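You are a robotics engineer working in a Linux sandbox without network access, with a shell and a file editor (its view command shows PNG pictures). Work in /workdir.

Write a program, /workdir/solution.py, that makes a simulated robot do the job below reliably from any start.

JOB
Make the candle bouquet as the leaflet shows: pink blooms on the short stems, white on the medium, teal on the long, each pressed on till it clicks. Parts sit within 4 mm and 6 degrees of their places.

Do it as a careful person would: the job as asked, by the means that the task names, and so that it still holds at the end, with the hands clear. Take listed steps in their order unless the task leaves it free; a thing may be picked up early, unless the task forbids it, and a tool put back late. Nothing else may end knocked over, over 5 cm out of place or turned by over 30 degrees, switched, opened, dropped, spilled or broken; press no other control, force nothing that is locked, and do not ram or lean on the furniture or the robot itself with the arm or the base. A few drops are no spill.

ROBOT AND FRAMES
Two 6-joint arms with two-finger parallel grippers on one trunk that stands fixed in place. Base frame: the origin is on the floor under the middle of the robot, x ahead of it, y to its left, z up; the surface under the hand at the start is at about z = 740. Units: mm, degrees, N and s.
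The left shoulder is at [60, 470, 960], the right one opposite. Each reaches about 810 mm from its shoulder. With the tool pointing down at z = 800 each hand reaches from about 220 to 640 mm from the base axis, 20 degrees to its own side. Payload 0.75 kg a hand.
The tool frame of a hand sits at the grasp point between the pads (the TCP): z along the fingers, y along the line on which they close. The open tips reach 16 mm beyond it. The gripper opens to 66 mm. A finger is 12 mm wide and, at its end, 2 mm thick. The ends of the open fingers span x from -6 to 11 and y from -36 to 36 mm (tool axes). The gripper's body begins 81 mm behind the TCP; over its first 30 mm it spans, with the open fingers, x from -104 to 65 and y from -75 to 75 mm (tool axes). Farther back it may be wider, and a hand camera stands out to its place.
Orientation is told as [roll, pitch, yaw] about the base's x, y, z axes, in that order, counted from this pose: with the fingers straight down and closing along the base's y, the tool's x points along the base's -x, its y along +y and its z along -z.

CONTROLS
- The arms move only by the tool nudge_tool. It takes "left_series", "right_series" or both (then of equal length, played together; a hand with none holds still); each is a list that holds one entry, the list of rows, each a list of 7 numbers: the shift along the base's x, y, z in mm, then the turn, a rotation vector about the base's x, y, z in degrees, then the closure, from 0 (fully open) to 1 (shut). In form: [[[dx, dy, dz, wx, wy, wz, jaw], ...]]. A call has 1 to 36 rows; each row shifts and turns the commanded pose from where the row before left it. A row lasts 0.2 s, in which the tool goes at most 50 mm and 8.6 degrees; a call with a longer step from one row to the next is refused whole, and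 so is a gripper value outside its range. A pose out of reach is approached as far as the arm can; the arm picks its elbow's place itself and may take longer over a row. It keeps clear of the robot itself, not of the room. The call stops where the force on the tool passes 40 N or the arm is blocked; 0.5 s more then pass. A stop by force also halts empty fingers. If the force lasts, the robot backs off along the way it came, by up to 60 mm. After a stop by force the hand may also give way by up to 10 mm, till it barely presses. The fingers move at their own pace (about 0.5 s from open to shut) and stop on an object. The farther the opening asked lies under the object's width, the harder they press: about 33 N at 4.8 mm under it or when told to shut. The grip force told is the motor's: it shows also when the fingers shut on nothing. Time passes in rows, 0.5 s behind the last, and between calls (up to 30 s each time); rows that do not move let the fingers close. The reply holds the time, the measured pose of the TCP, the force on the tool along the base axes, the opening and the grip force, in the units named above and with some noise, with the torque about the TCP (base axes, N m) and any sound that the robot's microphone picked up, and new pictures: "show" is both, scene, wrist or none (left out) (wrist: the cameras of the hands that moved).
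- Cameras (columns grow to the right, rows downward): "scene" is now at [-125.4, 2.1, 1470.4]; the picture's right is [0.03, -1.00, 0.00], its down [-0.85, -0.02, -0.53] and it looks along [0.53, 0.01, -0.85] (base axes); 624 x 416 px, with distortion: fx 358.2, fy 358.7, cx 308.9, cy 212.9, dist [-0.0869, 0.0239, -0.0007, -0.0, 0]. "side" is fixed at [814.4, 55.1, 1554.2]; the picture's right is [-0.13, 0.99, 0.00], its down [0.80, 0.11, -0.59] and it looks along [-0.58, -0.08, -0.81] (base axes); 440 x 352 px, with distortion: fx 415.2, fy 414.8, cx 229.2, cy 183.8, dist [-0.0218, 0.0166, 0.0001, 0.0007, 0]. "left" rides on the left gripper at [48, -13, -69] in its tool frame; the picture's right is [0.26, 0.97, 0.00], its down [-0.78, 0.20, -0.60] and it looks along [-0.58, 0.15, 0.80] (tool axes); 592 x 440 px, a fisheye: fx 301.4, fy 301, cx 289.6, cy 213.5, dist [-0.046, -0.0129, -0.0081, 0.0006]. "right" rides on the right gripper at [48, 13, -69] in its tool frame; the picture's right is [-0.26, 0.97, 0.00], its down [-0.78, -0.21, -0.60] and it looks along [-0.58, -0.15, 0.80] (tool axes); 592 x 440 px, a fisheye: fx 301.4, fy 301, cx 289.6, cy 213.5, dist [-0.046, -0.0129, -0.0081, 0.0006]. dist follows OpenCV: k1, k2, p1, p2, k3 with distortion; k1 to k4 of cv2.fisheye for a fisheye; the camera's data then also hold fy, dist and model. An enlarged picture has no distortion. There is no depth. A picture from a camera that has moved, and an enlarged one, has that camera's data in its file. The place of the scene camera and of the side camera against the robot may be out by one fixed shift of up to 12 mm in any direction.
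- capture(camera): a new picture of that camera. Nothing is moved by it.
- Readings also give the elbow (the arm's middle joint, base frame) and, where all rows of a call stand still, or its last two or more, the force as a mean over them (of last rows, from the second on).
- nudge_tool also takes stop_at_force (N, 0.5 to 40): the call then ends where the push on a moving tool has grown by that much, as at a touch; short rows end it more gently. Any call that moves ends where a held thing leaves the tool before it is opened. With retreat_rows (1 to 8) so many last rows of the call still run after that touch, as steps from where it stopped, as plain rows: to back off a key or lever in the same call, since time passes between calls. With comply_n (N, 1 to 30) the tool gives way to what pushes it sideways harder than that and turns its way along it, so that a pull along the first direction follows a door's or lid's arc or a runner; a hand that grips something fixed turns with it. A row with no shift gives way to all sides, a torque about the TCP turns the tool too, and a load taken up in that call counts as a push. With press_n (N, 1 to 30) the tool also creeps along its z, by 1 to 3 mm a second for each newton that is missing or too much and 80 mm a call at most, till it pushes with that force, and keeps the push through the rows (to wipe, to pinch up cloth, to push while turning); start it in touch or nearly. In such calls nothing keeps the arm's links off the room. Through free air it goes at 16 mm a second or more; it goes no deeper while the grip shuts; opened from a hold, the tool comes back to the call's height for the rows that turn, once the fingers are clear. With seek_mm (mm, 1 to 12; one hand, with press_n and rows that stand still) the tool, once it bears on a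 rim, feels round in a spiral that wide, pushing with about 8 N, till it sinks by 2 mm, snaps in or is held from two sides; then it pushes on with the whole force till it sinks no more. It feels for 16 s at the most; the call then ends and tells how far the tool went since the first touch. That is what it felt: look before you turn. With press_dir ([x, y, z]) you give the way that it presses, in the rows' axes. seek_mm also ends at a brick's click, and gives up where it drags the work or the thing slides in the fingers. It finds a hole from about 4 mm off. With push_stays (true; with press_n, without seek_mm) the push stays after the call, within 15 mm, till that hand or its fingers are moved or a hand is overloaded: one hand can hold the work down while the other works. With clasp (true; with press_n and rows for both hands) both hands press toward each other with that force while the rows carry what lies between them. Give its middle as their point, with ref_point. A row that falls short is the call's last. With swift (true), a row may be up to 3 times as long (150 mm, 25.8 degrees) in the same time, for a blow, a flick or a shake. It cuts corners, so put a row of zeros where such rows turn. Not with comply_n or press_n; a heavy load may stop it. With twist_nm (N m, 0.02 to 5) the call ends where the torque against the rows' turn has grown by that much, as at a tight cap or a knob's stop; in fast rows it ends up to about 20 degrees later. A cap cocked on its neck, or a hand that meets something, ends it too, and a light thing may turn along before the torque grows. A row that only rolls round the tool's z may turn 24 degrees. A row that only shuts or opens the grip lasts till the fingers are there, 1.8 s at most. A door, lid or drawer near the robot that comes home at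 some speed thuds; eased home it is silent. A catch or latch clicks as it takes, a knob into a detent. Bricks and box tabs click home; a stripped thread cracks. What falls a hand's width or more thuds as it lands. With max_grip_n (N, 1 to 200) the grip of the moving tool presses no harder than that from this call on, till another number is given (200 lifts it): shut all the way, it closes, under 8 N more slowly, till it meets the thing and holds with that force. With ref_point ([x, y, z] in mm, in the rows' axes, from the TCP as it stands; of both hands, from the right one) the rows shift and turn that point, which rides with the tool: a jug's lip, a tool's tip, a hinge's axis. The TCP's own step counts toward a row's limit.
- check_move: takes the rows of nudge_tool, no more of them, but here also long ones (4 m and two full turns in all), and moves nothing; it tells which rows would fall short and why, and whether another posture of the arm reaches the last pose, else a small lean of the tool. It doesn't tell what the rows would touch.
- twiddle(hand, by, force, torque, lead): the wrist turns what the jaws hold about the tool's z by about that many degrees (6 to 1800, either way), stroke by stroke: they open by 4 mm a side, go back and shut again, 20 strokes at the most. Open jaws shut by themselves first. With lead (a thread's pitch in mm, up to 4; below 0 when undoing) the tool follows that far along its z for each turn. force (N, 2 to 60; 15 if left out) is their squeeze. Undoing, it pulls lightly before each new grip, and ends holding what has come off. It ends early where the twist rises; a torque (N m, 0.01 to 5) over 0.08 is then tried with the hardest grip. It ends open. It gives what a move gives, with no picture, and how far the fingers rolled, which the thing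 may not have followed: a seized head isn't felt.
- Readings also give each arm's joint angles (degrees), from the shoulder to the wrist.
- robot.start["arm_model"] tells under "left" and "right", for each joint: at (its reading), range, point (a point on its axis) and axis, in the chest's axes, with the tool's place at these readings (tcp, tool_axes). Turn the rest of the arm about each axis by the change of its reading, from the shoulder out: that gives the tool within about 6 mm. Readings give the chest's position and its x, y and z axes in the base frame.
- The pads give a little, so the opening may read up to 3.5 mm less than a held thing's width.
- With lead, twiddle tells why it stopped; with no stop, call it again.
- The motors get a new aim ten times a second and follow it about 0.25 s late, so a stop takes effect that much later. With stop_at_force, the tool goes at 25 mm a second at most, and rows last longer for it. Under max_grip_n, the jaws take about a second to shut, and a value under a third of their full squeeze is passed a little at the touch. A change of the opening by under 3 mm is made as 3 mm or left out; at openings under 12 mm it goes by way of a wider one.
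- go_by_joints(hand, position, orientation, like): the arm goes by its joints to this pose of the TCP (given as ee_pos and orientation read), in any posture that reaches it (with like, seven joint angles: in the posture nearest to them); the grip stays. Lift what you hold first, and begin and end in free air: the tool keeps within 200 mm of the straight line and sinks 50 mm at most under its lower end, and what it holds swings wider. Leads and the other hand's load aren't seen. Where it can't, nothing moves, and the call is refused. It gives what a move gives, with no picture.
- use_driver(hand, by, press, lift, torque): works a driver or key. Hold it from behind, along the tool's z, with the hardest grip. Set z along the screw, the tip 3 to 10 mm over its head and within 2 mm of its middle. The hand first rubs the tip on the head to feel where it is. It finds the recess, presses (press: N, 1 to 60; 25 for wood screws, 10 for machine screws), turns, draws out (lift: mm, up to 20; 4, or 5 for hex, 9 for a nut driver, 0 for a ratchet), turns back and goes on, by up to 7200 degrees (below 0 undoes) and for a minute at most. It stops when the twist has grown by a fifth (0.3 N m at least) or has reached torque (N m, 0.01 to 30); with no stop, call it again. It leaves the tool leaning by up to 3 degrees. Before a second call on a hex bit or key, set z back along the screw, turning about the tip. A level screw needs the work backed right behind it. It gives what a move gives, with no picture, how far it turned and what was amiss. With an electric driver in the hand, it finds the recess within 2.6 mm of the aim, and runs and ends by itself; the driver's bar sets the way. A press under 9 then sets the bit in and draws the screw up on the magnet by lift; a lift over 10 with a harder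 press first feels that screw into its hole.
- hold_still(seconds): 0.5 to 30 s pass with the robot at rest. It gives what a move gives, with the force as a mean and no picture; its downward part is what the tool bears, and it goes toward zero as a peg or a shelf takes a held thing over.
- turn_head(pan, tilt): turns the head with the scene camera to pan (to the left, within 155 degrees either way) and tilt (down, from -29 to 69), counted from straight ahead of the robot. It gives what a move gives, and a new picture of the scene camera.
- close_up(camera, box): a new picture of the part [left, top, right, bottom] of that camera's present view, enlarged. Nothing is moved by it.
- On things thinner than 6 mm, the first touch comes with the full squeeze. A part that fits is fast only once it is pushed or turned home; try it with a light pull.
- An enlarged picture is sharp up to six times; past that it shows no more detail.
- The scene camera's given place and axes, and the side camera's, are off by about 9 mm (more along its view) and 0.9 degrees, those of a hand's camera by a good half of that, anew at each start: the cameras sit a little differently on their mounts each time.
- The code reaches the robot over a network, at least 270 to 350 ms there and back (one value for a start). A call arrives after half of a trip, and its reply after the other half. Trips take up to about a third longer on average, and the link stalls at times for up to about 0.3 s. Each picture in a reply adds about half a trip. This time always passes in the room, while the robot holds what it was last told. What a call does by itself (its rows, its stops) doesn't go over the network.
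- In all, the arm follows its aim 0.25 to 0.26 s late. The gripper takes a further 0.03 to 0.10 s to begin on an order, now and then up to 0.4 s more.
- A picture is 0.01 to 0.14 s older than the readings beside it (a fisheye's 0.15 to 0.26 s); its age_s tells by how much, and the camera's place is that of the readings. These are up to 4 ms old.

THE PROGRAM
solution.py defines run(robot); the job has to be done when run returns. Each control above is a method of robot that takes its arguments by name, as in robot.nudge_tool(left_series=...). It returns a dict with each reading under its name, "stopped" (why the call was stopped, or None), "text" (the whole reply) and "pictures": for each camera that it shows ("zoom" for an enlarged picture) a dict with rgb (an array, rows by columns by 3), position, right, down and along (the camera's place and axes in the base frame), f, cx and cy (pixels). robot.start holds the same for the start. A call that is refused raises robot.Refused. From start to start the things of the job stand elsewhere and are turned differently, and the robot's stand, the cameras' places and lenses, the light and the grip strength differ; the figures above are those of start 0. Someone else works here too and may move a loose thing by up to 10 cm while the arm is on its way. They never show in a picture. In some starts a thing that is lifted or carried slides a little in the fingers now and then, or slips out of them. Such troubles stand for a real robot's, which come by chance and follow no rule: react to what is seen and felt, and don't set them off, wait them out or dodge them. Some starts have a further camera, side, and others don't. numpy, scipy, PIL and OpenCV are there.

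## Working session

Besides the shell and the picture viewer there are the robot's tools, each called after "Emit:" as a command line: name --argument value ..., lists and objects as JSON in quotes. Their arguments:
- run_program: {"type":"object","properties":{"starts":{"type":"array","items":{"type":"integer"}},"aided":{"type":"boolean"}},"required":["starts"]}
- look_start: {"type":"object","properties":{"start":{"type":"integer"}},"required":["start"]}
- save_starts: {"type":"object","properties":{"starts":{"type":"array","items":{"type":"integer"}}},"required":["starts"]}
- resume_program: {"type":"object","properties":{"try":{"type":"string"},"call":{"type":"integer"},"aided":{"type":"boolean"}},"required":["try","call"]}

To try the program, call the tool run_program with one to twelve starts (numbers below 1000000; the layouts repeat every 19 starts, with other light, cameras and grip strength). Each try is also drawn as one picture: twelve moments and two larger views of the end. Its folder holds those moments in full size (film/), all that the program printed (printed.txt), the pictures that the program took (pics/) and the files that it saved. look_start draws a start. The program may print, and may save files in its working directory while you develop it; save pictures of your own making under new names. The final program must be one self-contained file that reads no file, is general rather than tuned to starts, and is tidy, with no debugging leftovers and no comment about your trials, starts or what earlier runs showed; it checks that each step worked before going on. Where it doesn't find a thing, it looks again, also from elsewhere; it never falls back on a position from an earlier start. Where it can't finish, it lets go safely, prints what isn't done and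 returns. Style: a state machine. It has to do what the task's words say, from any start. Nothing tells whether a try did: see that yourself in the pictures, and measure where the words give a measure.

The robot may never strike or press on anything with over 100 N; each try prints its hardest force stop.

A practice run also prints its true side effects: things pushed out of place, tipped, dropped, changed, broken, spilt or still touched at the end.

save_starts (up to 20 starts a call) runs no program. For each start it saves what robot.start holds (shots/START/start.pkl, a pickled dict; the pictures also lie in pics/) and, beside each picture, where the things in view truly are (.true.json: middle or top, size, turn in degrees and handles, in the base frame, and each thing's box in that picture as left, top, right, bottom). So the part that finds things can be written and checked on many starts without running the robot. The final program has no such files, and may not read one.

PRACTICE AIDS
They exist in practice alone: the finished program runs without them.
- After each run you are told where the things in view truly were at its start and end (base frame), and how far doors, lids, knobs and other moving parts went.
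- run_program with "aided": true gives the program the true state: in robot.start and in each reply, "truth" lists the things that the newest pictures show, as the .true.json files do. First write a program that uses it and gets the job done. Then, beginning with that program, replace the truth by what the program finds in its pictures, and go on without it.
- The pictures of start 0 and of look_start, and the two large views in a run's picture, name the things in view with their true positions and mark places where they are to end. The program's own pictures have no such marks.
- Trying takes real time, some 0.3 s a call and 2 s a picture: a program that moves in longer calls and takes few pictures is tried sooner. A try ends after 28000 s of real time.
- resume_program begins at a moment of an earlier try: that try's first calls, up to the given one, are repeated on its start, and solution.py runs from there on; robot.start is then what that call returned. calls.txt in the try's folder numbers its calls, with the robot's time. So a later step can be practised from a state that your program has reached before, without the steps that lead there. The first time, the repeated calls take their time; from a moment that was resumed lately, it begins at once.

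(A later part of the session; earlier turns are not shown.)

```bash
cd /workdir && cat src/c_vision.py src/d_parts.py
```

```text
# ---------------------------------------------------------------- pictures and outline fitting


class View:
    """A picture with its camera. Points are in the frame of that camera's readings."""

    def __init__(self, picture, mount=None):
        self.picture = picture
        self.cam = Pose(picture["position"], np.array([picture["right"], picture["down"], picture["along"]]).T)
        if mount is not None:
            self.cam = self.cam @ mount
        self.rgb = cv2.GaussianBlur(np.asarray(picture["rgb"], np.float32), (0, 0), 0.7)
        self.size = np.array(self.rgb.shape[1::-1])
        self.focal = np.array([picture["f"], picture.get("fy", picture["f"])])
        self.centre = np.array([picture["cx"], picture["cy"]])
        self.fisheye = picture.get("model") == "fisheye"
        self.dist = np.array(picture.get("dist", np.zeros(5)), float)
        self.hsv, self.tints = cv2.split(cv2.cvtColor(self.rgb, cv2.COLOR_RGB2HSV)), {}

    def within(self, pose):
        """The same picture, with points counted in the frame of that pose."""
        view = copy.copy(self)
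        view.cam = pose.inv() @ self.cam
        return view

    def bend(self, v):
        """The lens's stretch at angle v (fisheye) or at radius v."""
        k = self.dist[:4] if self.fisheye else [self.dist[0], self.dist[1], self.dist[4]]
        return 1 + sum(c * v ** (2 * i + 2) for i, c in enumerate(k))

    def project(self, points):
        X = (np.asarray(points, float) - self.cam.p) @ self.cam.R
        r = np.hypot(X[..., 0], X[..., 1]) + 1e-9
        v = np.minimum(np.arctan2(r, X[..., 2]), 1.3) if self.fisheye else np.minimum(r / np.maximum(X[..., 2], 1e-3), 5.0)
        return X[..., :2] * (v * self.bend(v) / r)[..., None] * self.focal + self.centre

    def rays(self, pixels):
        xy = (np.asarray(pixels, float) - self.centre) / self.focal
        v = d = np.linalg.norm(xy, axis=-1, keepdims=True) + 1e-9
        for _ in range(15):
            v = d / self.bend(v)
        angle = v if self.fisheye else np.arctan(v)
        return np.concatenate([xy / d * np.sin(angle), np.cos(angle)], axis=-1) @ self.cam.R.T

    def on_level(self, pixels, z):
        rays = self.rays(pixels)
        return self.cam.p + rays * ((z - self.cam.p[2]) / np.minimum(rays[..., 2:], -1e-3))

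    def shows(self, pixels, margin=2):
        inside = np.all((pixels >= margin) & (pixels < self.size - 1 - margin), axis=-1)
        return inside & (np.linalg.norm(pixels - self.centre, axis=-1) < 0.96 * self.focal[0]) if self.fisheye else inside

    def sample(self, image, pixels):
        where = [pixels[..., 1], pixels[..., 0]]
        if image.ndim == 2:
            return map_coordinates(image, where, order=1, mode="nearest")
        return np.stack([map_coordinates(image[..., c], where, order=1, mode="nearest") for c in range(3)], axis=-1)

    def tint(self, name):
        """How well each pixel matches a colour, from 0 to 1."""
        if name not in self.tints:
            hue, saturation, value = self.hsv
            if name == "any":
                match = np.ones_like(hue)
            elif name == "dark":
                match = ramp(value, 110, 70) * ramp(value * saturation, 35, 22)
            elif name == "white":
                match = ramp(saturation, 0.36, 0.26) * ramp(value, 45, 75)
            else:
                middle, spread, least = HUES[name]
                match = ramp(np.abs(wrap(hue - middle)), spread + 5, spread - 5) * ramp(saturation, least - 0.06, least + 0.06)
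                match *= ramp(value * saturation, 3, 8)
            self.tints[name] = match.astype(np.float32)
        return self.tints[name]

    def tint_at(self, name, points):
        pixels = self.project(points)
        return self.sample(self.tint(name), pixels) * self.shows(pixels, 0)


HUES = {"green": (100, 42, 0.28), "teal": (183, 22, 0.35), "pink": (340, 22, 0.25), "yellow": (47, 13, 0.50), "gold": (45, 25, 0.48)}


def ramp(x, zero, one):
    return np.clip((x - zero) / (one - zero), 0, 1)


class Outline:
    """Edge points of a thing in its own frame, each with a direction pointing out of the coloured side."""

    def __init__(self, points, outward, inside, outside=None, step=0):
        self.points, self.outward = np.asarray(points, float), np.broadcast_to(outward, np.shape(points))
        self.inside, self.outside, self.step = inside, outside, step


def straight_edge(a, b, count, outward, eye, *colours, **options):
    points = np.linspace(a, b, count)
    across = unit(np.cross(np.subtract(b, a), points - eye))
    return Outline(points, across * np.sign(across @ np.asarray(outward, float))[:, None], *colours, **options)


def ring(radius, z, count):
    angles = np.arange(count) * 2 * np.pi / count
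    radial = np.c_[np.cos(angles), np.sin(angles), np.zeros(count)]
    return radius * radial + z * UP, radial


def silhouette(profile, eye, colour, spacing=1.5, low=-np.inf, high=np.inf):
    """The outline, seen from eye, of a solid turned about z; profile lists (z, radius) upward."""
    profile = np.asarray(profile, float)
    points, tangents = [], []
    for (z0, r0), (z1, r1) in zip(profile, profile[1:]):
        count = max(1, int(np.hypot(z1 - z0, r1 - r0) / spacing))
        z = z0 + (np.arange(count) + 0.5) / count * (z1 - z0)
        slope = (r1 - r0) / max(z1 - z0, 1e-6)
        r = r0 + slope * (z - z0)
        cosine = (r + slope * (eye[2] - z)) / np.hypot(eye[0], eye[1])
        for side in (-1, 1):
            angle = np.arctan2(eye[1], eye[0]) + side * np.arccos(np.clip(cosine, -1, 1))
            radial = np.c_[np.cos(angle), np.sin(angle), 0 * z]
            points.append((radial * r[:, None] + z[:, None] * UP)[np.abs(cosine) < 1])
            tangents.append((radial * slope + UP)[np.abs(cosine) < 1])
    for z, r in profile:
        rim, radial = ring(r, z, max(16, int(2 * np.pi * r / min(spacing, 1.0))))
        points.append(rim)
        tangents.append(np.cross(UP, radial))
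    points, tangents = np.vstack(points), np.vstack(tangents)
    sight = unit(points - eye)
    across = unit(np.cross(tangents, sight))
    depth = np.linspace(-1, 1, 161) ** 3 * 3 * profile[:, 1].max()

    def blocked(through):
        probe = through[:, None] + sight[:, None] * depth[None, :, None]
        solid = np.interp(probe[..., 2], profile[:, 0], profile[:, 1], left=-1, right=-1)
        return (np.hypot(probe[..., 0], probe[..., 1]) < solid).any(axis=1)

    ahead, behind = blocked(points + 0.06 * across), blocked(points - 0.25 * across)
    behind_near, ahead_far = blocked(points - 0.06 * across), blocked(points + 0.25 * across)
    sign = (behind & ~ahead).astype(float) - (ahead_far & ~behind_near)
    keep = (sign != 0) & (points[:, 2] >= low) & (points[:, 2] <= high)
    return Outline(points[keep], (across * sign[:, None])[keep], colour)


def image_normals(view, pose, outline):
    points = pose(outline.points)
    pixels = view.project(points)
    outward = outline.outward @ pose.R.T
    along = view.project(points + 0.1 * unit(np.cross(outward, points - view.cam.p))) - pixels
    normals = unit(along[:, ::-1] * [1, -1])
    scale = np.sum((view.project(points + 0.1 * outward) - pixels) * normals, axis=1) / 0.1
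    return pixels, normals * np.sign(scale)[:, None], np.maximum(np.abs(scale), 1e-3)


def edge_match(view, outline, inner, outer):
    """How much the colours at these pixels look like the two sides of the outline."""
    match = view.sample(view.tint(outline.inside), inner)
    if outline.outside:
        return match * view.sample(view.tint(outline.outside), outer)
    return match * (1 - view.sample(view.tint(outline.inside), outer))


def find_edges(view, pose, outline, reach):
    """Searches across the outline for its edge, up to reach mm. Gives pixels, normals, px per mm and found flags."""
    pixels, normals, scale = image_normals(view, pose, outline)
    half = float(np.clip(reach * np.median(scale), 2.0, 60.0))
    offsets = np.arange(-half - 1, half + 1.01, 0.5)
    line = pixels[:, None] + offsets[None, :, None] * normals[:, None]
    rgb = view.sample(view.rgb, line)
    change = rgb[:, 2:] - rgb[:, :-2]
    slope = np.linalg.norm(change, axis=-1)
    if outline.step:
        slope = slope * (outline.step * change.sum(axis=-1) > 0)
    gap = 2.2 * normals[:, None]
    match = edge_match(view, outline, line[:, 1:-1] - gap, line[:, 1:-1] + gap)
    peak = (slope[:, 1:-1] >= slope[:, :-2]) & (slope[:, 1:-1] > slope[:, 2:])
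    strength = slope[:, 1:-1] / (np.linalg.norm(rgb[:, 2:-2], axis=-1) + 40)
    score = peak * match[:, 1:-1] * np.sqrt(np.minimum(strength, 0.2)) * (strength > 0.012) * (1 - 0.4 * (offsets[2:-2] / half) ** 2)
    best, rows = score.argmax(axis=1) + 1, np.arange(len(pixels))
    a, b, c = slope[rows, best - 1], slope[rows, best], slope[rows, best + 1]
    offset = offsets[best + 1] + 0.25 * np.clip((c - a) / np.maximum(2 * b - a - c, 1e-6), -1, 1)
    edges = pixels + offset[:, None] * normals
    shown = view.shows(pixels, 3)
    return edges, normals, scale, shown & view.shows(edges, 3) & (score.max(axis=1) > 0) & (match[rows, best] > 0.3), shown


class Fit:
    """A thing's pose fitted to its outlines in some pictures, from a guess with a given spread or covariance."""

    def __init__(self, views, outlines_from, guess, spread, reaches):
        self.pose = guess
        self.covariance = np.diag(np.square(spread)) if np.ndim(spread) == 1 else spread
        self.count, self.share = 0, 0.0
        prior = np.linalg.inv(self.covariance)
        for reach in reaches:
            residuals, jacobians, noises, shown_count = [], [], [], 0
            for view in views:
                for outline in outlines_from(self.pose.inv()(view.cam.p)):
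                    if not len(outline.points):
                        continue
                    edges, normals, scale, found, shown = find_edges(view, self.pose, outline, reach)
                    shown_count += shown.sum()
                    points, edges, normals, scale = outline.points[found], edges[found], normals[found], scale[found]

                    def misfit(x):
                        return np.sum((view.project(self.pose.nudged(x)(points)) - edges) * normals, axis=1) / scale

                    residuals.append(misfit(np.zeros(6)))
                    jacobians.append(np.array([(misfit(0.05 * e) - residuals[-1]) / 0.05 for e in np.eye(6)]).T)
                    noises.append(np.hypot(0.35 / scale, 0.06))
            if sum(len(r) for r in residuals) < 6:
                self.count, self.share = 0, 0.0
                return
            r, J, noise = np.concatenate(residuals), np.vstack(jacobians), np.concatenate(noises)
            drift, x = self.pose.minus(guess), np.zeros(6)
            for width in reach * np.array([0.6, 0.4, 0.3, 0.2, 0.15, 0.12, 0.1, 0.1]):
                sigma = np.maximum(noise, width)
                weight = 0.25 / sigma**2 / (1 + ((r + J @ x) / (1.5 * sigma)) ** 2) ** 2
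                information = J.T @ (J * weight[:, None]) + prior
                x = -np.linalg.solve(information, J.T @ (weight * r) + prior @ drift)
            self.pose, self.covariance = self.pose.nudged(x), np.linalg.inv(information)
            self.count = int(np.sum(np.abs(r + J @ x) < 3 * noise))
            self.share = self.count / max(shown_count, 1)


def shift_matches(views, outlines_from, guess, shifts, gap):
    """How well the outlines match the pictures' colours, from 0 to 1, for each shift of the guess; gap is the tolerance in mm."""
    total, count = np.zeros(len(shifts)), 0
    for view in views:
        for outline in outlines_from(guess.inv()(view.cam.p)):
            if outline.step or not len(outline.points):
                continue
            pixels, normals, scale = image_normals(view, guess, outline)
            count += view.shows(pixels).sum()
            pixels, aside = view.project(guess(outline.points)[None] + shifts[:, None]), normals * np.maximum(gap * scale, 2.0)[:, None]
            total += np.sum(edge_match(view, outline, pixels - aside, pixels + aside) * view.shows(pixels), axis=1)
    return total / max(count, 1)


def best_shift(views, outlines_from, guesses, shifts, gap=2.0):
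    """The best matching pose among the shifted guesses, and its match."""
    matches = np.array([shift_matches(views, outlines_from, guess, shifts, gap) for guess in guesses])
    guess, shift = np.unravel_index(matches.argmax(), matches.shape)
    return guesses[guess].shifted(shifts[shift]), matches.max()


def shift_grid(reach, step, heights=(0,)):
    """Level shifts within a circle, at some heights."""
    grid = np.arange(-(reach // step), reach // step + 1) * step
    shifts = np.stack(np.meshgrid(grid, grid, heights), axis=-1).reshape(-1, 3).astype(float)
    return shifts[np.hypot(shifts[:, 0], shifts[:, 1]) <= reach]


def shifts_across(view, point, reach, step, depths=(0,)):
    """A grid of shifts across the line of sight to a point, at some depths along it."""
    return shift_grid(reach, step, depths) @ turn_onto(view.cam.R[:, 2], point - view.cam.p).dot(view.cam.R).T


def enlarge(robot, camera, view, points, mount=None, margin=8.0):
    """A close-up of the part of a camera's view that holds these points."""
    pixels = np.clip(view.project(points), 0, view.size - 1)
    shape = np.ones(2) if view.fisheye else view.size / view.size[0]
    half = shape * np.clip(np.max((np.ptp(pixels, axis=0) / 2 + margin) / shape), view.size[0] / 12, np.min(view.size / shape) / 2)
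    middle = np.clip((pixels.min(axis=0) + pixels.max(axis=0)) / 2, half, view.size - half)
    box = np.round(np.r_[middle - half, middle + half]).astype(int)
    return View(robot.close_up(camera=camera, box=box.tolist())["pictures"]["zoom"], mount)


def stitch(views, mount):
    """One picture made of close-ups of the same camera."""
    focal = min(view.focal[0] for view in views)
    low = np.min([-view.centre * focal / view.focal for view in views], axis=0)
    size = (np.max([(view.size - view.centre) * focal / view.focal for view in views], axis=0) - low).astype(int)
    canvas = np.zeros((size[1], size[0], 3), np.uint8)
    for view in views:
        scale = focal / view.focal
        cv2.warpAffine(np.ascontiguousarray(view.picture["rgb"], np.uint8), np.c_[np.diag(scale), -view.centre * scale - low],
                       canvas.shape[1::-1], canvas, cv2.INTER_LINEAR, cv2.BORDER_TRANSPARENT)
    return View(dict(views[0].picture, rgb=canvas, f=focal, fy=focal, cx=-low[0], cy=-low[1]), mount)


# ---------------------------------------------------------------- the parts' shapes

TABLE_Z = 740.0
PLANTER_HALF, PLANTER_HEIGHT, HOLE_PITCH, HOLE_DEPTH = 60.0, 60.0, 36.0, 40.0
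STRIPE_TOP, STRIPE_BOTTOM, STRIPE_HALF = -23.5, -39.5, 60.4
HOLES = np.array([[0, 0, 0], [1, 1, 0], [-1, 1, 0], [-1, -1, 0], [1, -1, 0]]) * HOLE_PITCH
STEM_LENGTH = {"short": 94.0, "medium": 124.0, "long": 154.0}
BLOOM_FOR = {"short": "pink", "medium": "white", "long": "teal"}
PEG_LENGTH = 9.0
RACK_ORDER, RACK_PITCH, RACK_HEIGHT, RACK_FLOOR = ("short", "short", "medium", "medium", "long"), 45.3, 40.0, 5.0
BLOOM_RADIUS, DISC_HEIGHT, WICK_HEIGHT = 23.0, 25.0, 33.0
DISC_PROFILE = [(24.0, 6.15), (25.3, 6.0), (26.0, 0.8)]
CALYX_PROFILE = [(0.0, 13.8), (10.0, 18.8), (10.5, 21.0), (18.0, 23.0)]
LEAFLET_HALF, LEAFLET_HEIGHT, LEAFLET_LEAN = 210.0, 282.0, 20.0


def finger_outlines(eye):
    """Silhouette edges of the two open fingers in the tool frame."""
    outlines = []
    for side in (-1, 1):
        near, far, base, outer, flank = (np.array([x, side * (y + FULL_OPENING / 2), z]) for x, y, z in (
            (4.65, 0, 16), (-4.65, 0, 16), (-15, 0, -32.8), (4.65, 2.2, 16), (12.5, 19.1, -22.8)))
        edges = [(outer, flank, 16, (1, side, 1)), (near, far, 8, (0, -side, 1)), (far, base, 16, (-1, -side, 0))]
        for a, b, count, outward in edges[:2] if side * eye[1] > 0 else edges:
            outlines.append(straight_edge(a + 0.1 * (b - a), b - 0.1 * (b - a), count, outward, eye, "dark"))
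    return outlines


def stem_outlines(length, low=-np.inf, high=np.inf, spacing=1.5):
    """A stem's frame has its origin at the foot."""
    profile = [(0, 1.2), (4, 3), (length - 16, 3), (length - 11, 7), (length - 9, 7), (length - 8.99, 3), (length - 2, 3), (length, 2)]
    return lambda eye: [silhouette(profile, eye, "green", spacing, low, high)]


def disc_outlines(eye):
    """The yellow middle of a bloom. A bloom's frame has its origin at the mouth of the socket."""
    return [silhouette(DISC_PROFILE, eye, "gold", spacing=0.6)]


def bloom_outlines(eye):
    return disc_outlines(eye) + [silhouette(CALYX_PROFILE, eye, "green", spacing=1.0, high=7.0)]


def planter_outlines(free_holes=()):
    """The planter's frame has its origin in the middle of the top."""

    def outlines_from(eye):
        outlines, half = [], PLANTER_HALF
        faces = [heading(90 * k) for k in range(4)]
        facing = [(eye - half * n) @ n / np.linalg.norm(eye - half * n) for n in faces]
        for k, n in enumerate(faces):
            t = np.cross(UP, n)
            a, b = half * n - 0.94 * half * t, half * n + 0.94 * half * t
            if facing[k] < -0.02:
                outlines.append(straight_edge(a, b, 24, n - UP * 1e-3, eye, "white"))
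            if facing[k] > 0.12:
                outlines.append(straight_edge(a, b, 16, -UP, eye, "white", "white", step=-1))
                for z, outward in ((STRIPE_TOP, UP), (STRIPE_BOTTOM, -UP)):
                    shift = z * UP + (STRIPE_HALF - half) * n
                    outlines.append(straight_edge(a + shift, b + shift, 20, outward, eye, "teal", "white"))
                for side in (-1, 1):
                    if facing[(k + side) % 4] < -0.02:
                        corner = half * (n + side * t)
                        outlines.append(straight_edge(corner - 2 * UP, corner + (STRIPE_TOP + 2) * UP, 6, side * t, eye, "white"))
                        outlines.append(straight_edge(corner + (STRIPE_TOP - 2) * UP, corner + (STRIPE_BOTTOM + 2) * UP, 6, side * t, eye, "teal"))
        for hole in HOLES[list(free_holes)]:
            sight = unit(eye - hole)
            if sight[2] > 0.55:
                rim, radial = ring(3.3, -2.0, 14)
                seen = (radial @ sight < 0.1) | (sight[2] > 0.76)
                outlines.append(Outline(hole + rim[seen], radial[seen], "any", "white", step=1))
        return outlines

    return outlines_from


def leaflet_outlines(eye):
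    """The foot of the leaflet's face. Its frame lies in the middle of that edge, with x pointing away from the reader."""
    slant, end = rot([0, LEAFLET_LEAN, 0])[:, 2], np.array([0, LEAFLET_HALF, 0])
    return [straight_edge(-0.97 * end, 0.97 * end, 30, (-1, 0, 0), eye, "white")] + [
        straight_edge(side * end + 8 * slant, side * end + 70 * slant, 6, side * end, eye, "white") for side in (-1, 1)]


class Solid:
    """Room that a thing takes up: a box with these half sizes, grown sideways by radius."""

    def __init__(self, pose, half, radius=0.0):
        self.pose, self.half, self.radius = pose, np.array(half, np.float32), radius

    def distance(self, points):
        over = np.abs((points - self.pose.p.astype(np.float32)) @ self.pose.R.astype(np.float32)) - self.half
        x, y, z = over[..., 0], over[..., 1], over[..., 2]
        side = np.hypot(np.maximum(x, 0), np.maximum(y, 0)) + np.minimum(np.maximum(x, y), 0) - self.radius
        return np.hypot(np.maximum(side, 0), np.maximum(z, 0)) + np.minimum(np.maximum(side, z), 0)

    def hides(self, points, eye, margin=1.0):
        """Whether it stands between each point and the eye."""
        steps, points = np.arange(8.0, 420.0, 6.0)[:, None], np.asarray(points)[..., None, :]
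        between = steps[:, 0] < np.linalg.norm(eye - points, axis=-1)
        return np.any((self.distance(points + steps * unit(eye - points)) < margin) & between, axis=-1)


def column(foot, height, radius):
    return Solid(Pose(foot + UP * height / 2), (0, 0, height / 2), radius)


def bloom_solids(foot):
    return [column(foot, 22, BLOOM_RADIUS), column(foot, 29, 13)]


def beam(a, b, radius):
    return Solid(Pose((a + b) / 2, turn_onto(UP, b - a)), (0, 0, np.linalg.norm(b - a) / 2 + radius / 2), radius)


def arm_solids(hand, pose):
    """Room that an arm takes up with its tool at this pose."""
    wrist, elbow = wrist_of(pose), elbow_of(hand, inverse(hand, pose))
    return [Solid(pose @ Pose([0, 0, -12]), (12, 38, 28)), Solid(pose @ Pose([18, 0, -72]), (46, 75, 33)),
            Solid(pose @ Pose([-38, 0, -125]), (72, 30, 22)), beam(pose([0, 0, -120]), wrist, 40),
            beam(wrist, elbow, 42), beam(elbow, SHOULDER[hand], 50)]


def hand_spheres(hand, opening):
    """Rows of x, y, z and radius in the tool frame that cover a hand."""
    finger = [(0, 1, 12, 5), (3, 3, 2, 5.5), (4, 7, -9, 7.5), (5, 11, -22, 10), (9, 15, -38, 14), (12, 20, -58, 17), (10, 25, -74, 17)]
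    spheres = {(a * x, b * (opening / 2 + y), z, r) for x, y, z, r in finger for a in (-1, 1) for b in (-1, 1)}
    spheres |= {(x, y, -93, 16) for x in (-9, 9) for y in np.linspace(-62, 62, 6)}
    camera = -13 * SIDE[hand]
    spheres |= {(48, camera, -69, 12), (53, camera, -82, 14), (32, camera, -88, 12), (-85, 8, -120, 28), (-85, -8, -120, 28), (-45, 0, -115, 20)}
    return np.array(sorted(spheres | {(-4, 0, z, 36) for z in (-125, -160, -195)}))


def swept_spheres(hand, spheres, poses, q):
    """Centres and radii of these spheres of the hand, and of some along the forearm, at each of many poses."""
    wrist = wrist_of(poses)[..., None, :]
    forearm = wrist + np.array([0.15, 0.3, 0.5])[:, None] * (elbow_of(hand, q)[..., None, :] - wrist)
    centres = np.concatenate([poses.p[..., None, :] + spheres[:, :3] @ np.swapaxes(poses.R, -1, -2), forearm], axis=-2)
    return centres.astype(np.float32), np.r_[spheres[:, 3], 36, 36, 36].astype(np.float32)
```

```bash
cd /workdir && cat src/e_scene.py src/f_plan.py
```

```text
# ---------------------------------------------------------------- finding things on the table

WORK_AREA = np.array([[170.0, -520.0], [720.0, 420.0]])


def table_grid(step, z):
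    axes = [np.arange(low, high, step) for low, high in WORK_AREA.T]
    return np.stack(np.meshgrid(*axes, [z], indexing="ij"), axis=-1)[:, :, 0]


def best_placement(view, outlines_from, places, yaws):
    """The upright pose among these places and yaws whose outlines match best, and that match."""
    middle = places.mean(axis=0)
    return best_shift([view], outlines_from, [Pose(middle, rot([0, 0, yaw])) for yaw in yaws], places - middle, gap=4.0)


def find_leaflet(view):
    places = table_grid(7.0, TABLE_Z).reshape(-1, 3)
    places = places[(places[:, 0] > 400) & (np.abs(places[:, 1]) < 320)]
    pose, match = best_placement(view, leaflet_outlines, places, np.arange(-33, 34, 1.5))
    return pose if match > 0.35 else None


def find_planter(view):
    """The planter's rough pose: a white top of its size with the teal stripe on the side that faces the camera."""
    places = table_grid(4.0, TABLE_Z + PLANTER_HEIGHT).reshape(-1, 3)
    top = view.tint_at("white", places[:, None] + ring(45, 0, 10)[0]).mean(axis=1)
    near = unit((view.cam.p - places) * [1, 1, 0])
    stripe = view.tint_at("teal", places[:, None] + near[:, None] * np.arange(55, 95, 5)[:, None] - 31 * UP).max(axis=1)
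    best, best_match = None, 0.3
    places = places[(top > 0.55) & (stripe > 0.4)]
    while len(places):
        group = np.linalg.norm(places - places[0], axis=1) < 130
        pose, match = best_placement(view, planter_outlines(), places[group], np.arange(0, 90, 3.0))
        if match > best_match:
            best, best_match = pose, match
        places = places[~group]
    return best


def fit_planter(view, guess, free_holes, reach, tilt):
    """The planter's exact pose in one camera's frame, if it lies within reach mm and about tilt degrees of the guess."""
    outlines_from = planter_outlines(free_holes)
    if reach:
        guesses = [guess.turned(rot([0, 0, turn])) for turn in (-4, 0, 4)]
        guess, _ = best_shift([view], outlines_from, guesses, shifts_across(view, guess.p, reach, 2.5, (-14, 0, 14)), gap=3.0)
    fit = Fit([view], outlines_from, guess, [12, 12, 12, tilt, tilt, 4], [6, 4, 3, 2, 1.5, 1, 1] if reach else [3, 2, 1.2, 1])
    note("planter", fit.pose.minus(guess), fit.count, fit.share)  # DBG
    sketch("planter", [view], fit.pose, outlines_from)  # DBG
    return fit.pose if fit.share > 0.3 else None


def find_rack(view):
    """The pose of the full rack: its origin at the first stem's foot, x along the row."""
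    step = 3.0
    feet = table_grid(step, TABLE_Z + RACK_FLOOR)
    across = unit(np.cross(UP, feet - view.cam.p))

    def green(height, aside=0.0):
        return view.tint_at("green", feet + height * UP + aside * across)

    likeness = {}
    for kind, length in STEM_LENGTH.items():
        shaft = np.mean([green(z) for z in np.linspace(RACK_HEIGHT, length - 3, 8)], axis=0)
        collar = green(length - 10, 4.5) * green(length - 10, -4.5)
        likeness[kind] = shaft * (1 + collar) * (1 - 0.3 * green(length + 12)) * (1 - 0.5 * green(length - 30, 9) * green(length - 30, -9))
    cells = np.array(np.unravel_index(np.argsort(likeness[RACK_ORDER[-1]], axis=None)[-400:], feet.shape[:2]))
    yaws = np.arange(0, 360, 1.0)
    pitch = np.array([heading(yaw)[:2] for yaw in yaws]).T * RACK_PITCH / step
    total = sum(map_coordinates(likeness[kind], cells[:, :, None] - k * pitch[:, None], order=1)
                for k, kind in enumerate(RACK_ORDER[::-1])) / len(RACK_ORDER)
    cell, turn = np.unravel_index(total.argmax(), total.shape)
    origin = feet[tuple(cells[:, cell])] - heading(yaws[turn]) * RACK_PITCH * (len(RACK_ORDER) - 1)
    return Pose(origin, rot([0, 0, yaws[turn]])) if total.max() > 0.6 else None


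def bloom_likeness(view, colour, feet):
    """How much an upright bloom of this colour seems to stand at each of these points, from 0 to 1."""
    disc = view.tint_at("yellow", feet[:, None] + ring(3.2, DISC_HEIGHT, 6)[0]).mean(axis=1)
    return disc * view.tint_at(colour, feet[:, None] + ring(11.0, DISC_HEIGHT - 1, 12)[0]).mean(axis=1)


def find_blooms(view):
    """Colour and foot of each upright bloom that seems to stand on the table, the clearest first."""
    feet = table_grid(2.0, TABLE_Z).reshape(-1, 3)
    feet = feet[view.tint_at("yellow", feet + DISC_HEIGHT * UP) > 0.3]
    colours = list(BLOOM_FOR.values())
    likeness = np.array([bloom_likeness(view, colour, feet) for colour in colours])
    found = []
    while likeness.size and likeness.max() > 0.35:
        colour, index = np.unravel_index(likeness.argmax(), likeness.shape)
        found.append((colours[colour], feet[index]))
        likeness[:, np.linalg.norm(feet - feet[index], axis=1) < 1.6 * BLOOM_RADIUS] = 0
    return found



# ---------------------------------------------------------------- what is where, and how to get at it

PLATFORM = Solid(Pose([-130, 0, 633]), (300, 900, 200))
TABLE_TOP = Solid(Pose([500, 0, TABLE_Z - 100]), (1000, 1500, 100))
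STEM_GRIP = {kind: length - 34.0 for kind, length in STEM_LENGTH.items()}
BLOOM_GRIP, BLOOM_OPENING, STEM_OPENING, STEM_RELEASE = 21.0, 57.0, 26.0, 18.0
STEM_TILTS, BLOOM_TILTS = np.arange(30.0, 71.0, 5.0), np.arange(20.0, 51.0, 5.0)
SHIFT_TILTS = np.r_[-45.0:-9.0:5.0, 0.0:56.0:5.0]
SINK_DEPTHS = (34.0, 25.0, 16.0)
HOVER = 7.0
CAMERA_AXIS = {hand: unit(np.array([-48.0, 13.0 * SIDE[hand], 69.0])) for hand in HANDS}
CAMERA_DISTANCE = 85.0
NO_WAY = 1000.0


class Table:
    """What is known of the things on the table."""

    def __init__(self):
        self.planter = self.leaflet = self.rack = None
        self.racked = dict(enumerate(RACK_ORDER))
        self.loose = {}
        self.planted, self.crowned = {}, set()

    def slot(self, index):
        return self.rack([index * RACK_PITCH, 0, 0])

    def stem_foot(self, hole):
        return self.planter(HOLES[hole] - HOLE_DEPTH * UP)

    def seat(self, hole):
        """Where the bloom's socket ends up on the stem in this hole."""
        return self.stem_foot(hole) + (STEM_LENGTH[self.planted[hole]] - PEG_LENGTH) * UP

    def free_holes(self):
        return [hole for hole in range(len(HOLES)) if hole not in self.planted]

    def has(self, part, hole):
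        return hole in (self.planted if part in STEM_LENGTH else self.crowned)

    def highest(self):
        """The height of the bouquet so far."""
        return max([self.planter.p[2]] + [self.seat(hole)[2] + (WICK_HEIGHT if hole in self.crowned else PEG_LENGTH) for hole in self.planted])

    def sources(self, part):
        """Name and foot of each part of this kind that waits to be used."""
        if part in STEM_LENGTH:
            return {("slot", index): self.slot(index) for index, kind in self.racked.items() if kind == part}
        return {("loose", index): foot for index, (colour, foot) in self.loose.items() if colour == part}

    def bouquet(self, but=None):
        solids = [Solid(self.planter.shifted(-PLANTER_HEIGHT / 2 * UP), (PLANTER_HALF, PLANTER_HALF, PLANTER_HEIGHT / 2))]
        solids += [column(self.stem_foot(hole), STEM_LENGTH[kind], 6) for hole, kind in self.planted.items() if ("hole", hole) != but]
        return solids + [solid for hole in self.crowned if ("hole", hole) != but for solid in bloom_solids(self.seat(hole))]

    def fixtures(self):
        solids = [PLATFORM]
        if self.rack:
            solids.append(Solid(self.rack @ Pose([2 * RACK_PITCH, 0, RACK_HEIGHT / 2 - RACK_FLOOR]), (2 * RACK_PITCH + 28, 18, RACK_HEIGHT / 2)))
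        if self.leaflet:
            face = self.leaflet @ Pose(R=rot([0, LEAFLET_LEAN, 0])) @ Pose([5, 0, LEAFLET_HEIGHT / 2])
            solids.append(Solid(face, (5, LEAFLET_HALF, LEAFLET_HEIGHT / 2)))
        return solids

    def solids(self, but=None):
        solids = [TABLE_TOP] + self.fixtures() + (self.bouquet(but) if self.planter else [])
        solids += [column(self.slot(index), STEM_LENGTH[kind], 6) for index, kind in self.racked.items() if self.rack and ("slot", index) != but]
        return solids + [solid for index, (_, foot) in self.loose.items() if ("loose", index) != but for solid in bloom_solids(foot)]

    def take(self, source):
        (self.racked if source[0] == "slot" else self.loose).pop(source[1], None)

    def put(self, part, hole):
        if part in STEM_LENGTH:
            self.planted[hole] = part
        else:
            self.crowned.add(hole)


def grip_height(part):
    return STEM_GRIP.get(part, BLOOM_GRIP)


class Approach:
    """Stations of a part's foot and of the hand that goes with it, as (mm back, mm up, lean, wanted clearance).

    The first and the last lie in free air.
    """

    def __init__(self, part, foot, stations, opening, but=None):
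        self.height, self.foot, self.stations, self.opening, self.but = grip_height(part), foot, np.array(stations, float), opening, but

    def tool(self, stations, azimuth, tilt, foot=None):
        """The tool's pose at some stations, for one attitude or many. With a tilt below 0 the camera is on the far side."""
        back, up, lean = stations[..., 0], stations[..., 1], np.radians(stations[..., 2])
        back, up = back + self.height * np.sin(lean), up + self.height * np.cos(lean)
        R = attitude(azimuth + 180 * (tilt < 0), tilt + stations[..., 2])
        point = (self.foot if foot is None else foot) - back[..., None] * heading(azimuth) + up[..., None] * UP
        return Pose(np.broadcast_to(point, R.shape[:-1]), R)

    def rate(self, hand, table, tilts, eye=None):
        """The lowest cost and its azimuth for each tilt; eye wants to see below the fingers."""
        turns = np.r_[-90.0:-41.0:7.5, -40.0:41.0:5.0, 45.0:91.0:7.5]
        azimuths = azimuth_of(self.foot - SHOULDER[hand]) + turns
        path = np.vstack([self.stations[:1]] + [np.linspace(a, b, int(np.ceil(np.hypot(*(b - a)[:2]) / 22)) + 1)[1:]
                                                for a, b in zip(self.stations, self.stations[1:])])
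        poses = self.tool(path, azimuths[:, None], tilts[:, None, None])
        q = inverse(hand, poses)
        spare, wrist = spare_reach(hand, poses).min(axis=-1), np.nan_to_num(q[..., 4]).min(axis=-1)
        usable = reaches(hand, poses).all(axis=-1)
        cost = np.where(usable, 3 * ramp(spare, 35, 0) ** 2 + 3 * ramp(wrist, 27, 10) ** 2 + ramp(q[..., 1].max(axis=-1), 64, 69) + 0.5 * (turns / 60) ** 2, NO_WAY)
        if usable.any():
            centres, radii = swept_spheres(hand, hand_spheres(hand, self.opening), Pose(poses.p[usable], poses.R[usable]), q[usable])
            for solid in table.solids(self.but):
                if solid.distance(self.foot) < 380:
                    gap = (solid.distance(centres) - radii).min(axis=-1)
                    lack = np.maximum(0.45 * path[:, 3] - 3 - gap, 0).max(axis=-1)
                    cost[usable] += 4 * (ramp(gap / path[:, 3], 1, 0) ** 2).max(axis=-1) + 3 * lack + NO_WAY * (lack > 7)
            if eye is not None:
                toward = centres[:, np.abs(path[:, 1] - HOVER).argmin(), None] - (self.foot + np.linspace(5, 50, 4)[:, None, None] * UP)
                cost[usable] += 3 * (np.linalg.norm(np.cross(toward, unit(eye - self.foot)), axis=-1) < radii + 4).any(axis=-1).mean(axis=-1)
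        return cost.min(axis=1), azimuths[cost.argmin(axis=1)]


def pick_approach(part, source, foot):
    if part in STEM_LENGTH:
        return Approach(part, foot, [(50, 65, 0, 30), (26, 14, 0, 14), (0, 0, 0, 12), (0, 60, 0, 12)], STEM_OPENING, source)
    return Approach(part, foot, [(20, 60, 0, 30), (0, 16, 0, 12), (0, 0, 0, 10), (0, 60, 0, 12)], BLOOM_OPENING, source)


def stem_lean(height):
    """A stem comes down leaning back a little, which leaves the arm more reach."""
    return 0.1 * max(height - HOVER, 0)


def place_approaches(table, part, hole):
    if part not in STEM_LENGTH:
        stations = [(10, PEG_LENGTH + 42, 0, 28), (0, PEG_LENGTH + 14, 0, 14), (0, 0, 0, 10), (12, 30, 0, 12), (20, 55, 0, 14)]
        return [Approach(part, table.seat(hole), stations, BLOOM_OPENING, ("hole", hole))]
    entry = max(table.highest() - table.planter.p[2] + 20, 45)
    return [Approach(part, table.planter(HOLES[hole]),
                     [(0, entry, stem_lean(entry), 28), (0, HOVER, 0, 14), (0, -depth, 0, 10), (24, 16 - depth, 0, 10), (50, 40, 0, 14)],
                     STEM_RELEASE, ("hole", hole)) for depth in SINK_DEPTHS]


class Visit:
    """An approach with the attitude chosen for it."""

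    def __init__(self, approach, azimuth, tilt):
        self.approach, self.azimuth, self.tilt = approach, azimuth, tilt

    def tool(self, station, foot=None):
        return self.approach.tool(self.approach.stations[station], self.azimuth, self.tilt, foot)


class Move:
    """How one hand takes a part and puts it down in a hole, on a stem, or (with no hole) on the table."""

    def __init__(self, cost, hand, part, source, hole, pick, place):
        self.cost, self.hand, self.part, self.source, self.hole, self.pick, self.place = cost, hand, part, source, hole, pick, place


def cheapest_move(table, part, hole, sources, places, eye=None, dislike=None):
    """The hand leans by the same tilt at both ends, so the part stays upright. dislike adds cost to a hand and tilt."""
    tilts, best_tilt = (STEM_TILTS, 38) if part in STEM_LENGTH else (SHIFT_TILTS if hole is None else BLOOM_TILTS, 30)
    best = None
    for hand in HANDS:
        picks = [(source, pick_approach(part, source, foot)) for source, foot in sources.items()]
        picks = [(source, pick, *pick.rate(hand, table, tilts)) for source, pick in picks]
        picks = [entry for entry in picks if entry[2].min() < NO_WAY]
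        for rank, place in enumerate(places if picks else ()):
            placing, place_azimuths = place.rate(hand, table, tilts, eye)
            placing += (rank if hole is not None else 0.1 * rank) + ((np.abs(tilts) - best_tilt) / 20) ** 2 + (tilts < 0) + [(dislike or {}).get((hand, tilt), 0) for tilt in tilts]
            for source, pick, picking, pick_azimuths in picks:
                i = np.argmin(picking + placing)
                if picking[i] + placing[i] < (best.cost if best else NO_WAY):
                    best = Move(picking[i] + placing[i], hand, part, source, hole,
                                Visit(pick, pick_azimuths[i], tilts[i]), Visit(place, place_azimuths[i], tilts[i]))
    return best


def plan_move(table, part, hole, eye, dislike=None):
    return cheapest_move(table, part, hole, table.sources(part), place_approaches(table, part, hole), eye if part in STEM_LENGTH else None, dislike)


def plan_steps(table, steps, eye, dislike=None):
    """For what is left of these steps: each part with its move (None where there is no way) and the table before it."""
    plan = []
    for part, holes in steps:
        options = []
        for order in itertools.permutations([hole for hole in holes if not table.has(part, hole)]):
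            state, entries = table, []
            for hole in order:
                move = plan_move(state, part, hole, eye, dislike)
                entries.append((part, move, state))
                state = copy.deepcopy(state)
                if move:
                    state.take(move.source)
                state.put(part, hole)
            options.append((plan_cost(entries) + bool(entries and not entries[0][1]), entries, state))
        _, entries, table = min(options, key=lambda option: option[0])
        plan += entries
    return plan


def plan_cost(plan):
    return sum(move.cost if move else NO_WAY for _, move, _ in plan)


def leaflet_steps(diagonal):
    """Part and holes of each step; the short stems take this diagonal of the planter."""
    crossing = [hole for hole in (1, 2, 3, 4) if hole not in diagonal]
    return [("short", diagonal), ("pink", diagonal), ("medium", crossing), ("white", crossing), ("long", [0]), ("teal", [0])]


def plan_shift(table, source, dislike=None):
    """A move of a bloom to a free place on the table from which it is easy to take on to the planter."""
    part, foot = table.loose[source[1]]
    spots = table_grid(20.0, TABLE_Z).reshape(-1, 3)
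    room = np.min([solid.distance(spots + 20 * UP) for solid in table.solids(source)[1:]], axis=0)
    far = np.array([np.linalg.norm((spots - SHOULDER[hand])[:, :2], axis=1) for hand in HANDS])
    awkward = ramp(room, 110, 40) * 3 + ramp(far.max(axis=0), 520, 700) * 2 + np.linalg.norm(spots - table.planter.p, axis=1) / 300
    awkward[(room < 55) | (spots[:, 0] < 250) | (spots[:, 0] > table.planter.p[0] + 30) | (np.abs(spots[:, 1] - table.planter.p[1]) > 230)] = NO_WAY
    awkward[np.linalg.norm(spots - foot, axis=1) < 50] = NO_WAY
    stations = [(10, 60, 0, 30), (0, 14, 0, 14), (0, 0, 0, 10), (0, 18, 0, 10), (20, 60, 0, 14)]
    places = [Approach(part, spots[i], stations, BLOOM_OPENING, source) for i in np.argsort(awkward)[:24:3] if awkward[i] < NO_WAY]
    return cheapest_move(table, part, None, {source: foot}, places, dislike=dislike)


def plan_watch(hand, solids, targets, other_eyes, margin=30.0):
    """A tool pose from which the hand's camera sees the targets across the other eyes' lines of sight; None if there is none."""
    turns, tilts, distances = (a.ravel() for a in np.meshgrid(np.arange(-80.0, 81.0, 8.0), [0.0, 8.0, 16.0, 24.0, 32.0], [230.0, 270.0, 320.0]))
    R = attitude(azimuth_of(targets[0] - SHOULDER[hand]) + turns, tilts)
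    sight = R @ CAMERA_AXIS[hand]
    eyes = targets[0] + 20 * UP - distances[:, None] * sight
    usable = reaches(hand, Pose(eyes + CAMERA_DISTANCE * sight, R))
    if not usable.any():
        return None
    eyes, sight, poses = eyes[usable], sight[usable], Pose((eyes + CAMERA_DISTANCE * sight)[usable], R[usable])
    q = inverse(hand, poses)
    cost = 2 * ramp(spare_reach(hand, poses), 30, 0) ** 2 + ramp(q[:, 4], 25, 10) + ((tilts[usable] - 16) / 20) ** 2 + distances[usable] / 150
    centres, radii = swept_spheres(hand, hand_spheres(hand, FULL_OPENING), poses, q)
    hidden = np.zeros((len(eyes), len(targets)), bool)
    for solid in solids:
        gap = (solid.distance(centres) - radii).min(axis=-1)
        cost += 3 * ramp(gap, 2 * margin, margin) ** 2 + NO_WAY * (gap < margin)
        hidden |= solid.hides(np.broadcast_to(targets, hidden.shape + (3,)), eyes[:, None, None], 3.0)
    cost += 8 * hidden.mean(axis=1)
    for eye in other_eyes:
        other = unit(targets[0] - eye)
        cost += 6 * (unit(sight[:, :2]) @ unit(other[:2])) ** 2
    toward = centres[:, None] - targets[:, None]
    for eye in other_eyes[:1]:
        cost += 6 * (np.linalg.norm(np.cross(toward, unit(eye - targets[0])), axis=-1) < radii + 10).any(axis=-1).mean(axis=-1)
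    return Pose(poses.p[cost.argmin()], poses.R[cost.argmin()]) if cost.min() < NO_WAY else None


def lifted(hand, q, height):
    """Joint angles that raise the hand, drawn toward the shoulder as far as the arm's length needs it."""
    pose = forward(hand, q).shifted(height * UP)
    inward = unit((SHOULDER[hand] - wrist_of(pose)) * [1, 1, 0])
    for back in range(0, 200, 10):
        if spare_reach(hand, pose.shifted(back * inward)) > 10 and reaches(hand, pose.shifted(back * inward)):
            return inverse(hand, pose.shifted(back * inward))
    return q


def plan_route(hand, start, goal, spheres, solids, margin=35.0):
    """Joint angles to swing through, so that the arm and its load keep clear of the solids on the way from start to goal."""
    best, best_lack = None, np.inf
    for lifts in sorted(itertools.product((0, 50, 110, 180), repeat=2), key=sum):
        stops = [lifted(hand, q, lift) for q, lift in zip((start, goal), lifts) if lift] + [goal]
        q = np.vstack([np.linspace(a, b, int(np.abs(b - a).max() / 1.5) + 3) for a, b in zip([start] + stops, stops)])
        poses = [forward(hand, waypoint) for waypoint in q]
        poses = Pose([pose.p for pose in poses], [pose.R for pose in poses])
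        centres, radii = swept_spheres(hand, spheres, poses, q)
        gone = np.r_[0, np.cumsum(np.linalg.norm(np.diff(poses.p, axis=0), axis=1))]
        gaps = np.array([(solid.distance(centres) - radii).min(axis=-1) for solid in solids])
        wanted = np.minimum(margin, np.minimum(gaps[:, :1] + 0.15 * gone, gaps[:, -1:] + 0.15 * (gone[-1] - gone)) - 4)
        lack = (wanted - gaps).max()
        if lack < best_lack:
            best, best_lack = stops, lack
        if lack <= 0:
            break
    if best_lack > 0.55 * margin:
        raise Trouble(f"the {hand} arm has no free way")
    return best
```

```bash
cd /workdir && cat src/g_eyes.py
```

```text
# ---------------------------------------------------------------- the head and the hands with their cameras

HEAD_TILT = 54.0
FINE_REACHES = [3.0, 2.0, 1.2, 0.8, 0.6]


class Head:
    """The scene camera. Once corrected, its frame is the one in which the table is described."""

    def __init__(self, robot):
        self.robot, self.mount, self.view = robot, Pose(), None

    @property
    def eye(self):
        return self.view.cam.p

    def face(self, pan=0.0, tilt=HEAD_TILT):
        self.view = View(self.robot.turn_head(pan=pan, tilt=tilt)["pictures"]["scene"], self.mount)

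    def correct(self, seen, true):
        """Moves the camera's assumed place so that a thing seen at one pose lies at the other."""
        cam = true @ seen.inv() @ self.view.cam
        self.mount, self.view.cam = self.mount @ self.view.cam.inv() @ cam, cam

    def zoom(self, points):
        return enlarge(self.robot, "scene", self.view, points, self.mount)

    def panorama(self):
        area = table_grid(20.0, TABLE_Z)
        return stitch([self.zoom(half.reshape(-1, 3)) for half in np.array_split(area, 2, axis=1)], self.mount)


class Hand(Arm):
    """An arm with its camera. Its readings lean some degrees off the truth; tool is the pose with that lean trimmed away."""

    def __init__(self, robot, name):
        super().__init__(robot, name)
        self.mount, self.trim = Pose(), np.eye(3)
        self.lens = View(robot.start["pictures"][name]).within(self.pose)
        self.finger_views, self.calibrated = [self.lens], False
        self.part = self.held = None

    @property
    def tool(self):
        return Pose(self.pose.p, self.pose.R @ self.trim)

    @property
    def load(self):
        return self.tool @ self.held

    def reading_for(self, tool):
        return Pose(tool.p, tool.R @ self.trim.T)

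    def go(self, tool, within=3.0, stride=16.0):
        self.settle(self.reading_for(tool), within, stride)

    def retrim(self, turn):
        self.trim = self.pose.R.T @ turn @ self.tool.R

    def level_by(self, upright):
        """Trims the lean so that a thing seen at this pose stands upright, and gives the thing's pose after that."""
        seen = self.tool.inv() @ upright
        self.retrim(turn_onto(upright.R[:, 2], UP))
        return self.tool @ seen

    def bringing(self, tool, foot, axis=UP):
        """The pose, in about the attitude of tool, that brings the held part's foot to this point and its axis this way."""
        R = turn_onto(tool.R @ self.held.R[:, 2], axis) @ tool.R
        return Pose(foot - R @ self.held.p, R)

    def spheres(self):
        """Spheres in the tool frame that cover the hand and what it holds."""
        spheres = hand_spheres(self.name, self.width)
        if self.part in STEM_LENGTH:
            heights = np.linspace(3, STEM_LENGTH[self.part] - 8, 12)
            return np.vstack([spheres, np.c_[self.held(np.outer(heights, UP)), np.full(12, 6.0)]])
        return np.vstack([spheres, np.c_[self.held(ring(9, 14, 6)[0]), np.full(6, 15.0)]]) if self.part else spheres

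    def look(self):
        return View(self.robot.capture(camera=self.name)["pictures"][self.name], self.mount).within(self.pose @ self.tool.inv())

    def zoom(self, points):
        return enlarge(self.robot, self.name, self.lens, self.tool.inv()(points), self.mount).within(self.pose @ self.tool.inv())

    def calibrate(self):
        """Finds how the camera sits on its mount from the open fingers, seen here and at the places before."""
        self.finger_views.append(View(self.robot.capture(camera=self.name)["pictures"][self.name]).within(self.pose))
        first = self.finger_views[0]
        shifts = shifts_across(first, np.zeros(3), 12, 1.5, np.arange(-15, 16, 5))
        start, _ = best_shift(self.finger_views, finger_outlines, [Pose()], shifts, gap=1.0)
        fit = Fit(self.finger_views, finger_outlines, start, [6, 6, 6, 0.6, 0.6, 0.6], [3, 2, 1.2, 0.8, 0.8])
        note("mount", self.name, fit.pose.minus(Pose()), fit.count, fit.share)  # DBG
        if fit.count >= 50:
            self.mount, self.lens, self.calibrated = first.cam.inv() @ fit.pose.inv() @ first.cam, first.within(fit.pose), True


def around(point, radius, low, high):
    """Points that span an upright cylinder."""
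    return point + np.vstack([ring(radius, low, 12)[0], ring(radius, high, 12)[0]])


def fit_stem(views, kind, guess, spread, low, high=np.inf, reaches=FINE_REACHES):
    """A stem's fit by its part between two heights; spread is in mm at the middle of that part and in degrees."""
    outlines_from, middle = stem_outlines(STEM_LENGTH[kind], low, high), (low + min(high, STEM_LENGTH[kind])) / 2
    lever = np.eye(6)
    lever[:3, 3:] = np.cross(np.eye(3), -middle * np.radians(guess.R[:, 2])).T
    fit = Fit(views, outlines_from, guess, lever @ np.diag(np.square(spread)) @ lever.T, reaches)
    note("stem", fit.pose.minus(guess), fit.count, fit.share, np.sqrt(np.diag(fit.covariance)))  # DBG
    sketch("stem", views, fit.pose, outlines_from)  # DBG
    return fit


def spot_racked_stem(hand, table, slot):
    """The rough pose of a stem in the rack, told from its neighbours by matching the whole row."""
    view, shifts = hand.look(), shift_grid(36, 2.0, np.arange(-15, 16, 5))
    matches = 0
    for index, kind in table.racked.items():
        top = stem_outlines(STEM_LENGTH[kind], STEM_LENGTH[kind] - 40, spacing=3.0)
        if abs(index - slot) <= 2:
            matches += shift_matches([view], top, Pose(table.slot(index)), shifts, 2.5) * (1.0 if index == slot else 0.3)
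    guess, kind = Pose(table.slot(slot) + shifts[np.argmax(matches)]), table.racked[slot]
    note("rack shift", shifts[np.argmax(matches)], np.max(matches))  # DBG
    fit = fit_stem([view], kind, guess, [6, 6, 6, 3, 3, 1], max(RACK_HEIGHT, STEM_LENGTH[kind] - 80), reaches=[4, 3, 2, 1.5, 1])
    return fit.pose if fit.share > 0.45 else None


def see_stem(hand, kind, guess, low):
    """The exact pose of a stem's upper end, which lies within a few mm of the guess."""
    length = STEM_LENGTH[kind]
    view = hand.zoom(guess(around(np.zeros(3), 12, low, length + 5)))
    top = stem_outlines(length, max(low, length - 35), spacing=2.0)
    guess, _ = best_shift([view], top, [guess], shifts_across(view, guess([0, 0, length - 12]), 7, 1.0), gap=1.5)
    fit = fit_stem([view], kind, guess, [4, 4, 4, 2, 2, 1], low)
    return fit.pose if fit.share > 0.45 else None


def spot_planted_stem(hand, kind, guess):
    """The pose of a planted stem whose top lies somewhere below the hand."""
    length = STEM_LENGTH[kind]
    view = hand.zoom(guess(around(np.zeros(3), 35, length - 55, length + 10)))
    top = stem_outlines(length, length - 35, spacing=2.0)
    guess, match = best_shift([view], top, [guess], shift_grid(28, 1.5, np.arange(-16, 17, 4)), gap=1.5)
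    note("top match", match)  # DBG
    fit = fit_stem([view], kind, guess, [6, 6, 6, 3, 3, 1], length - 52)
    return fit.pose if fit.share > 0.5 else None


def fit_bloom(view, outlines_from, guess, spread):
    lever = np.eye(6)
    lever[:3, 3:] = np.cross(np.eye(3), -DISC_HEIGHT * np.radians(guess.R[:, 2])).T
    fit = Fit([view], outlines_from, guess, lever @ np.diag(np.square(spread)) @ lever.T, [2.5, 1.5, 1.0, 0.6, 0.4, 0.4])
    note("bloom", fit.pose.minus(guess), fit.count, fit.share, np.sqrt(np.diag(fit.covariance)))  # DBG
    sketch("bloom", [view], fit.pose, outlines_from)  # DBG
    return fit


def see_bloom(hand, colour, foot, reach):
    """The exact pose of an upright bloom that stands within reach mm of this point."""
    view = hand.zoom(around(foot, reach + BLOOM_RADIUS, 10, WICK_HEIGHT))
    feet = foot + shifts_across(view, foot + DISC_HEIGHT * UP, reach, 1.0)
    likeness = bloom_likeness(view, colour, feet)
    if likeness.max() < 0.3:
        return None
    guess = Pose(feet[likeness.argmax()])
    shifts = shifts_across(view, guess.p + DISC_HEIGHT * UP, 4, 0.5, np.linspace(-0.6, 0.6, 7) * reach)
    guess, _ = best_shift([view], disc_outlines, [guess], shifts, gap=0.8)
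    fit = fit_bloom(view, disc_outlines, guess, [6, 6, 6, 1, 1, 1])
    return fit.pose if fit.share > 0.4 else None


def see_held(hand):
    """Measures how the part lies between the fingers, where it may have slid or swung."""
    load, pitches = hand.load, (0, -5, 5, -10, 10, -16, 16)
    guesses = [hand.tool @ Pose(R=rot([0, pitch, 0])) @ hand.held for pitch in pitches]
    slides = np.array([(x, 0, z) for x in np.arange(-12, 13) for z in np.arange(-12, 13)]) @ hand.tool.R.T
    if hand.part in STEM_LENGTH:
        length = STEM_LENGTH[hand.part]
        view = hand.zoom(load(around(np.zeros(3), 15, length - 85, length + 8)))
        guess, _ = best_shift([view], stem_outlines(length, length - 85, spacing=3.0), guesses, slides, gap=1.0)
        fit = fit_stem([view], hand.part, guess, [3, 3, 3, 2, 2, 1], length - 85)
    else:
        view = hand.zoom(load(around(np.zeros(3), 24, -6, WICK_HEIGHT)))
        guess, _ = best_shift([view], bloom_outlines, guesses, slides, gap=0.8)
        fit = fit_bloom(view, bloom_outlines, guess, [3, 3, 3, 3, 3, 1])
    if fit.share > 0.35:
        note("held change", (hand.tool.inv() @ fit.pose).minus(hand.held))  # DBG
        hand.held = hand.tool.inv() @ fit.pose
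    return fit.share > 0.35
```

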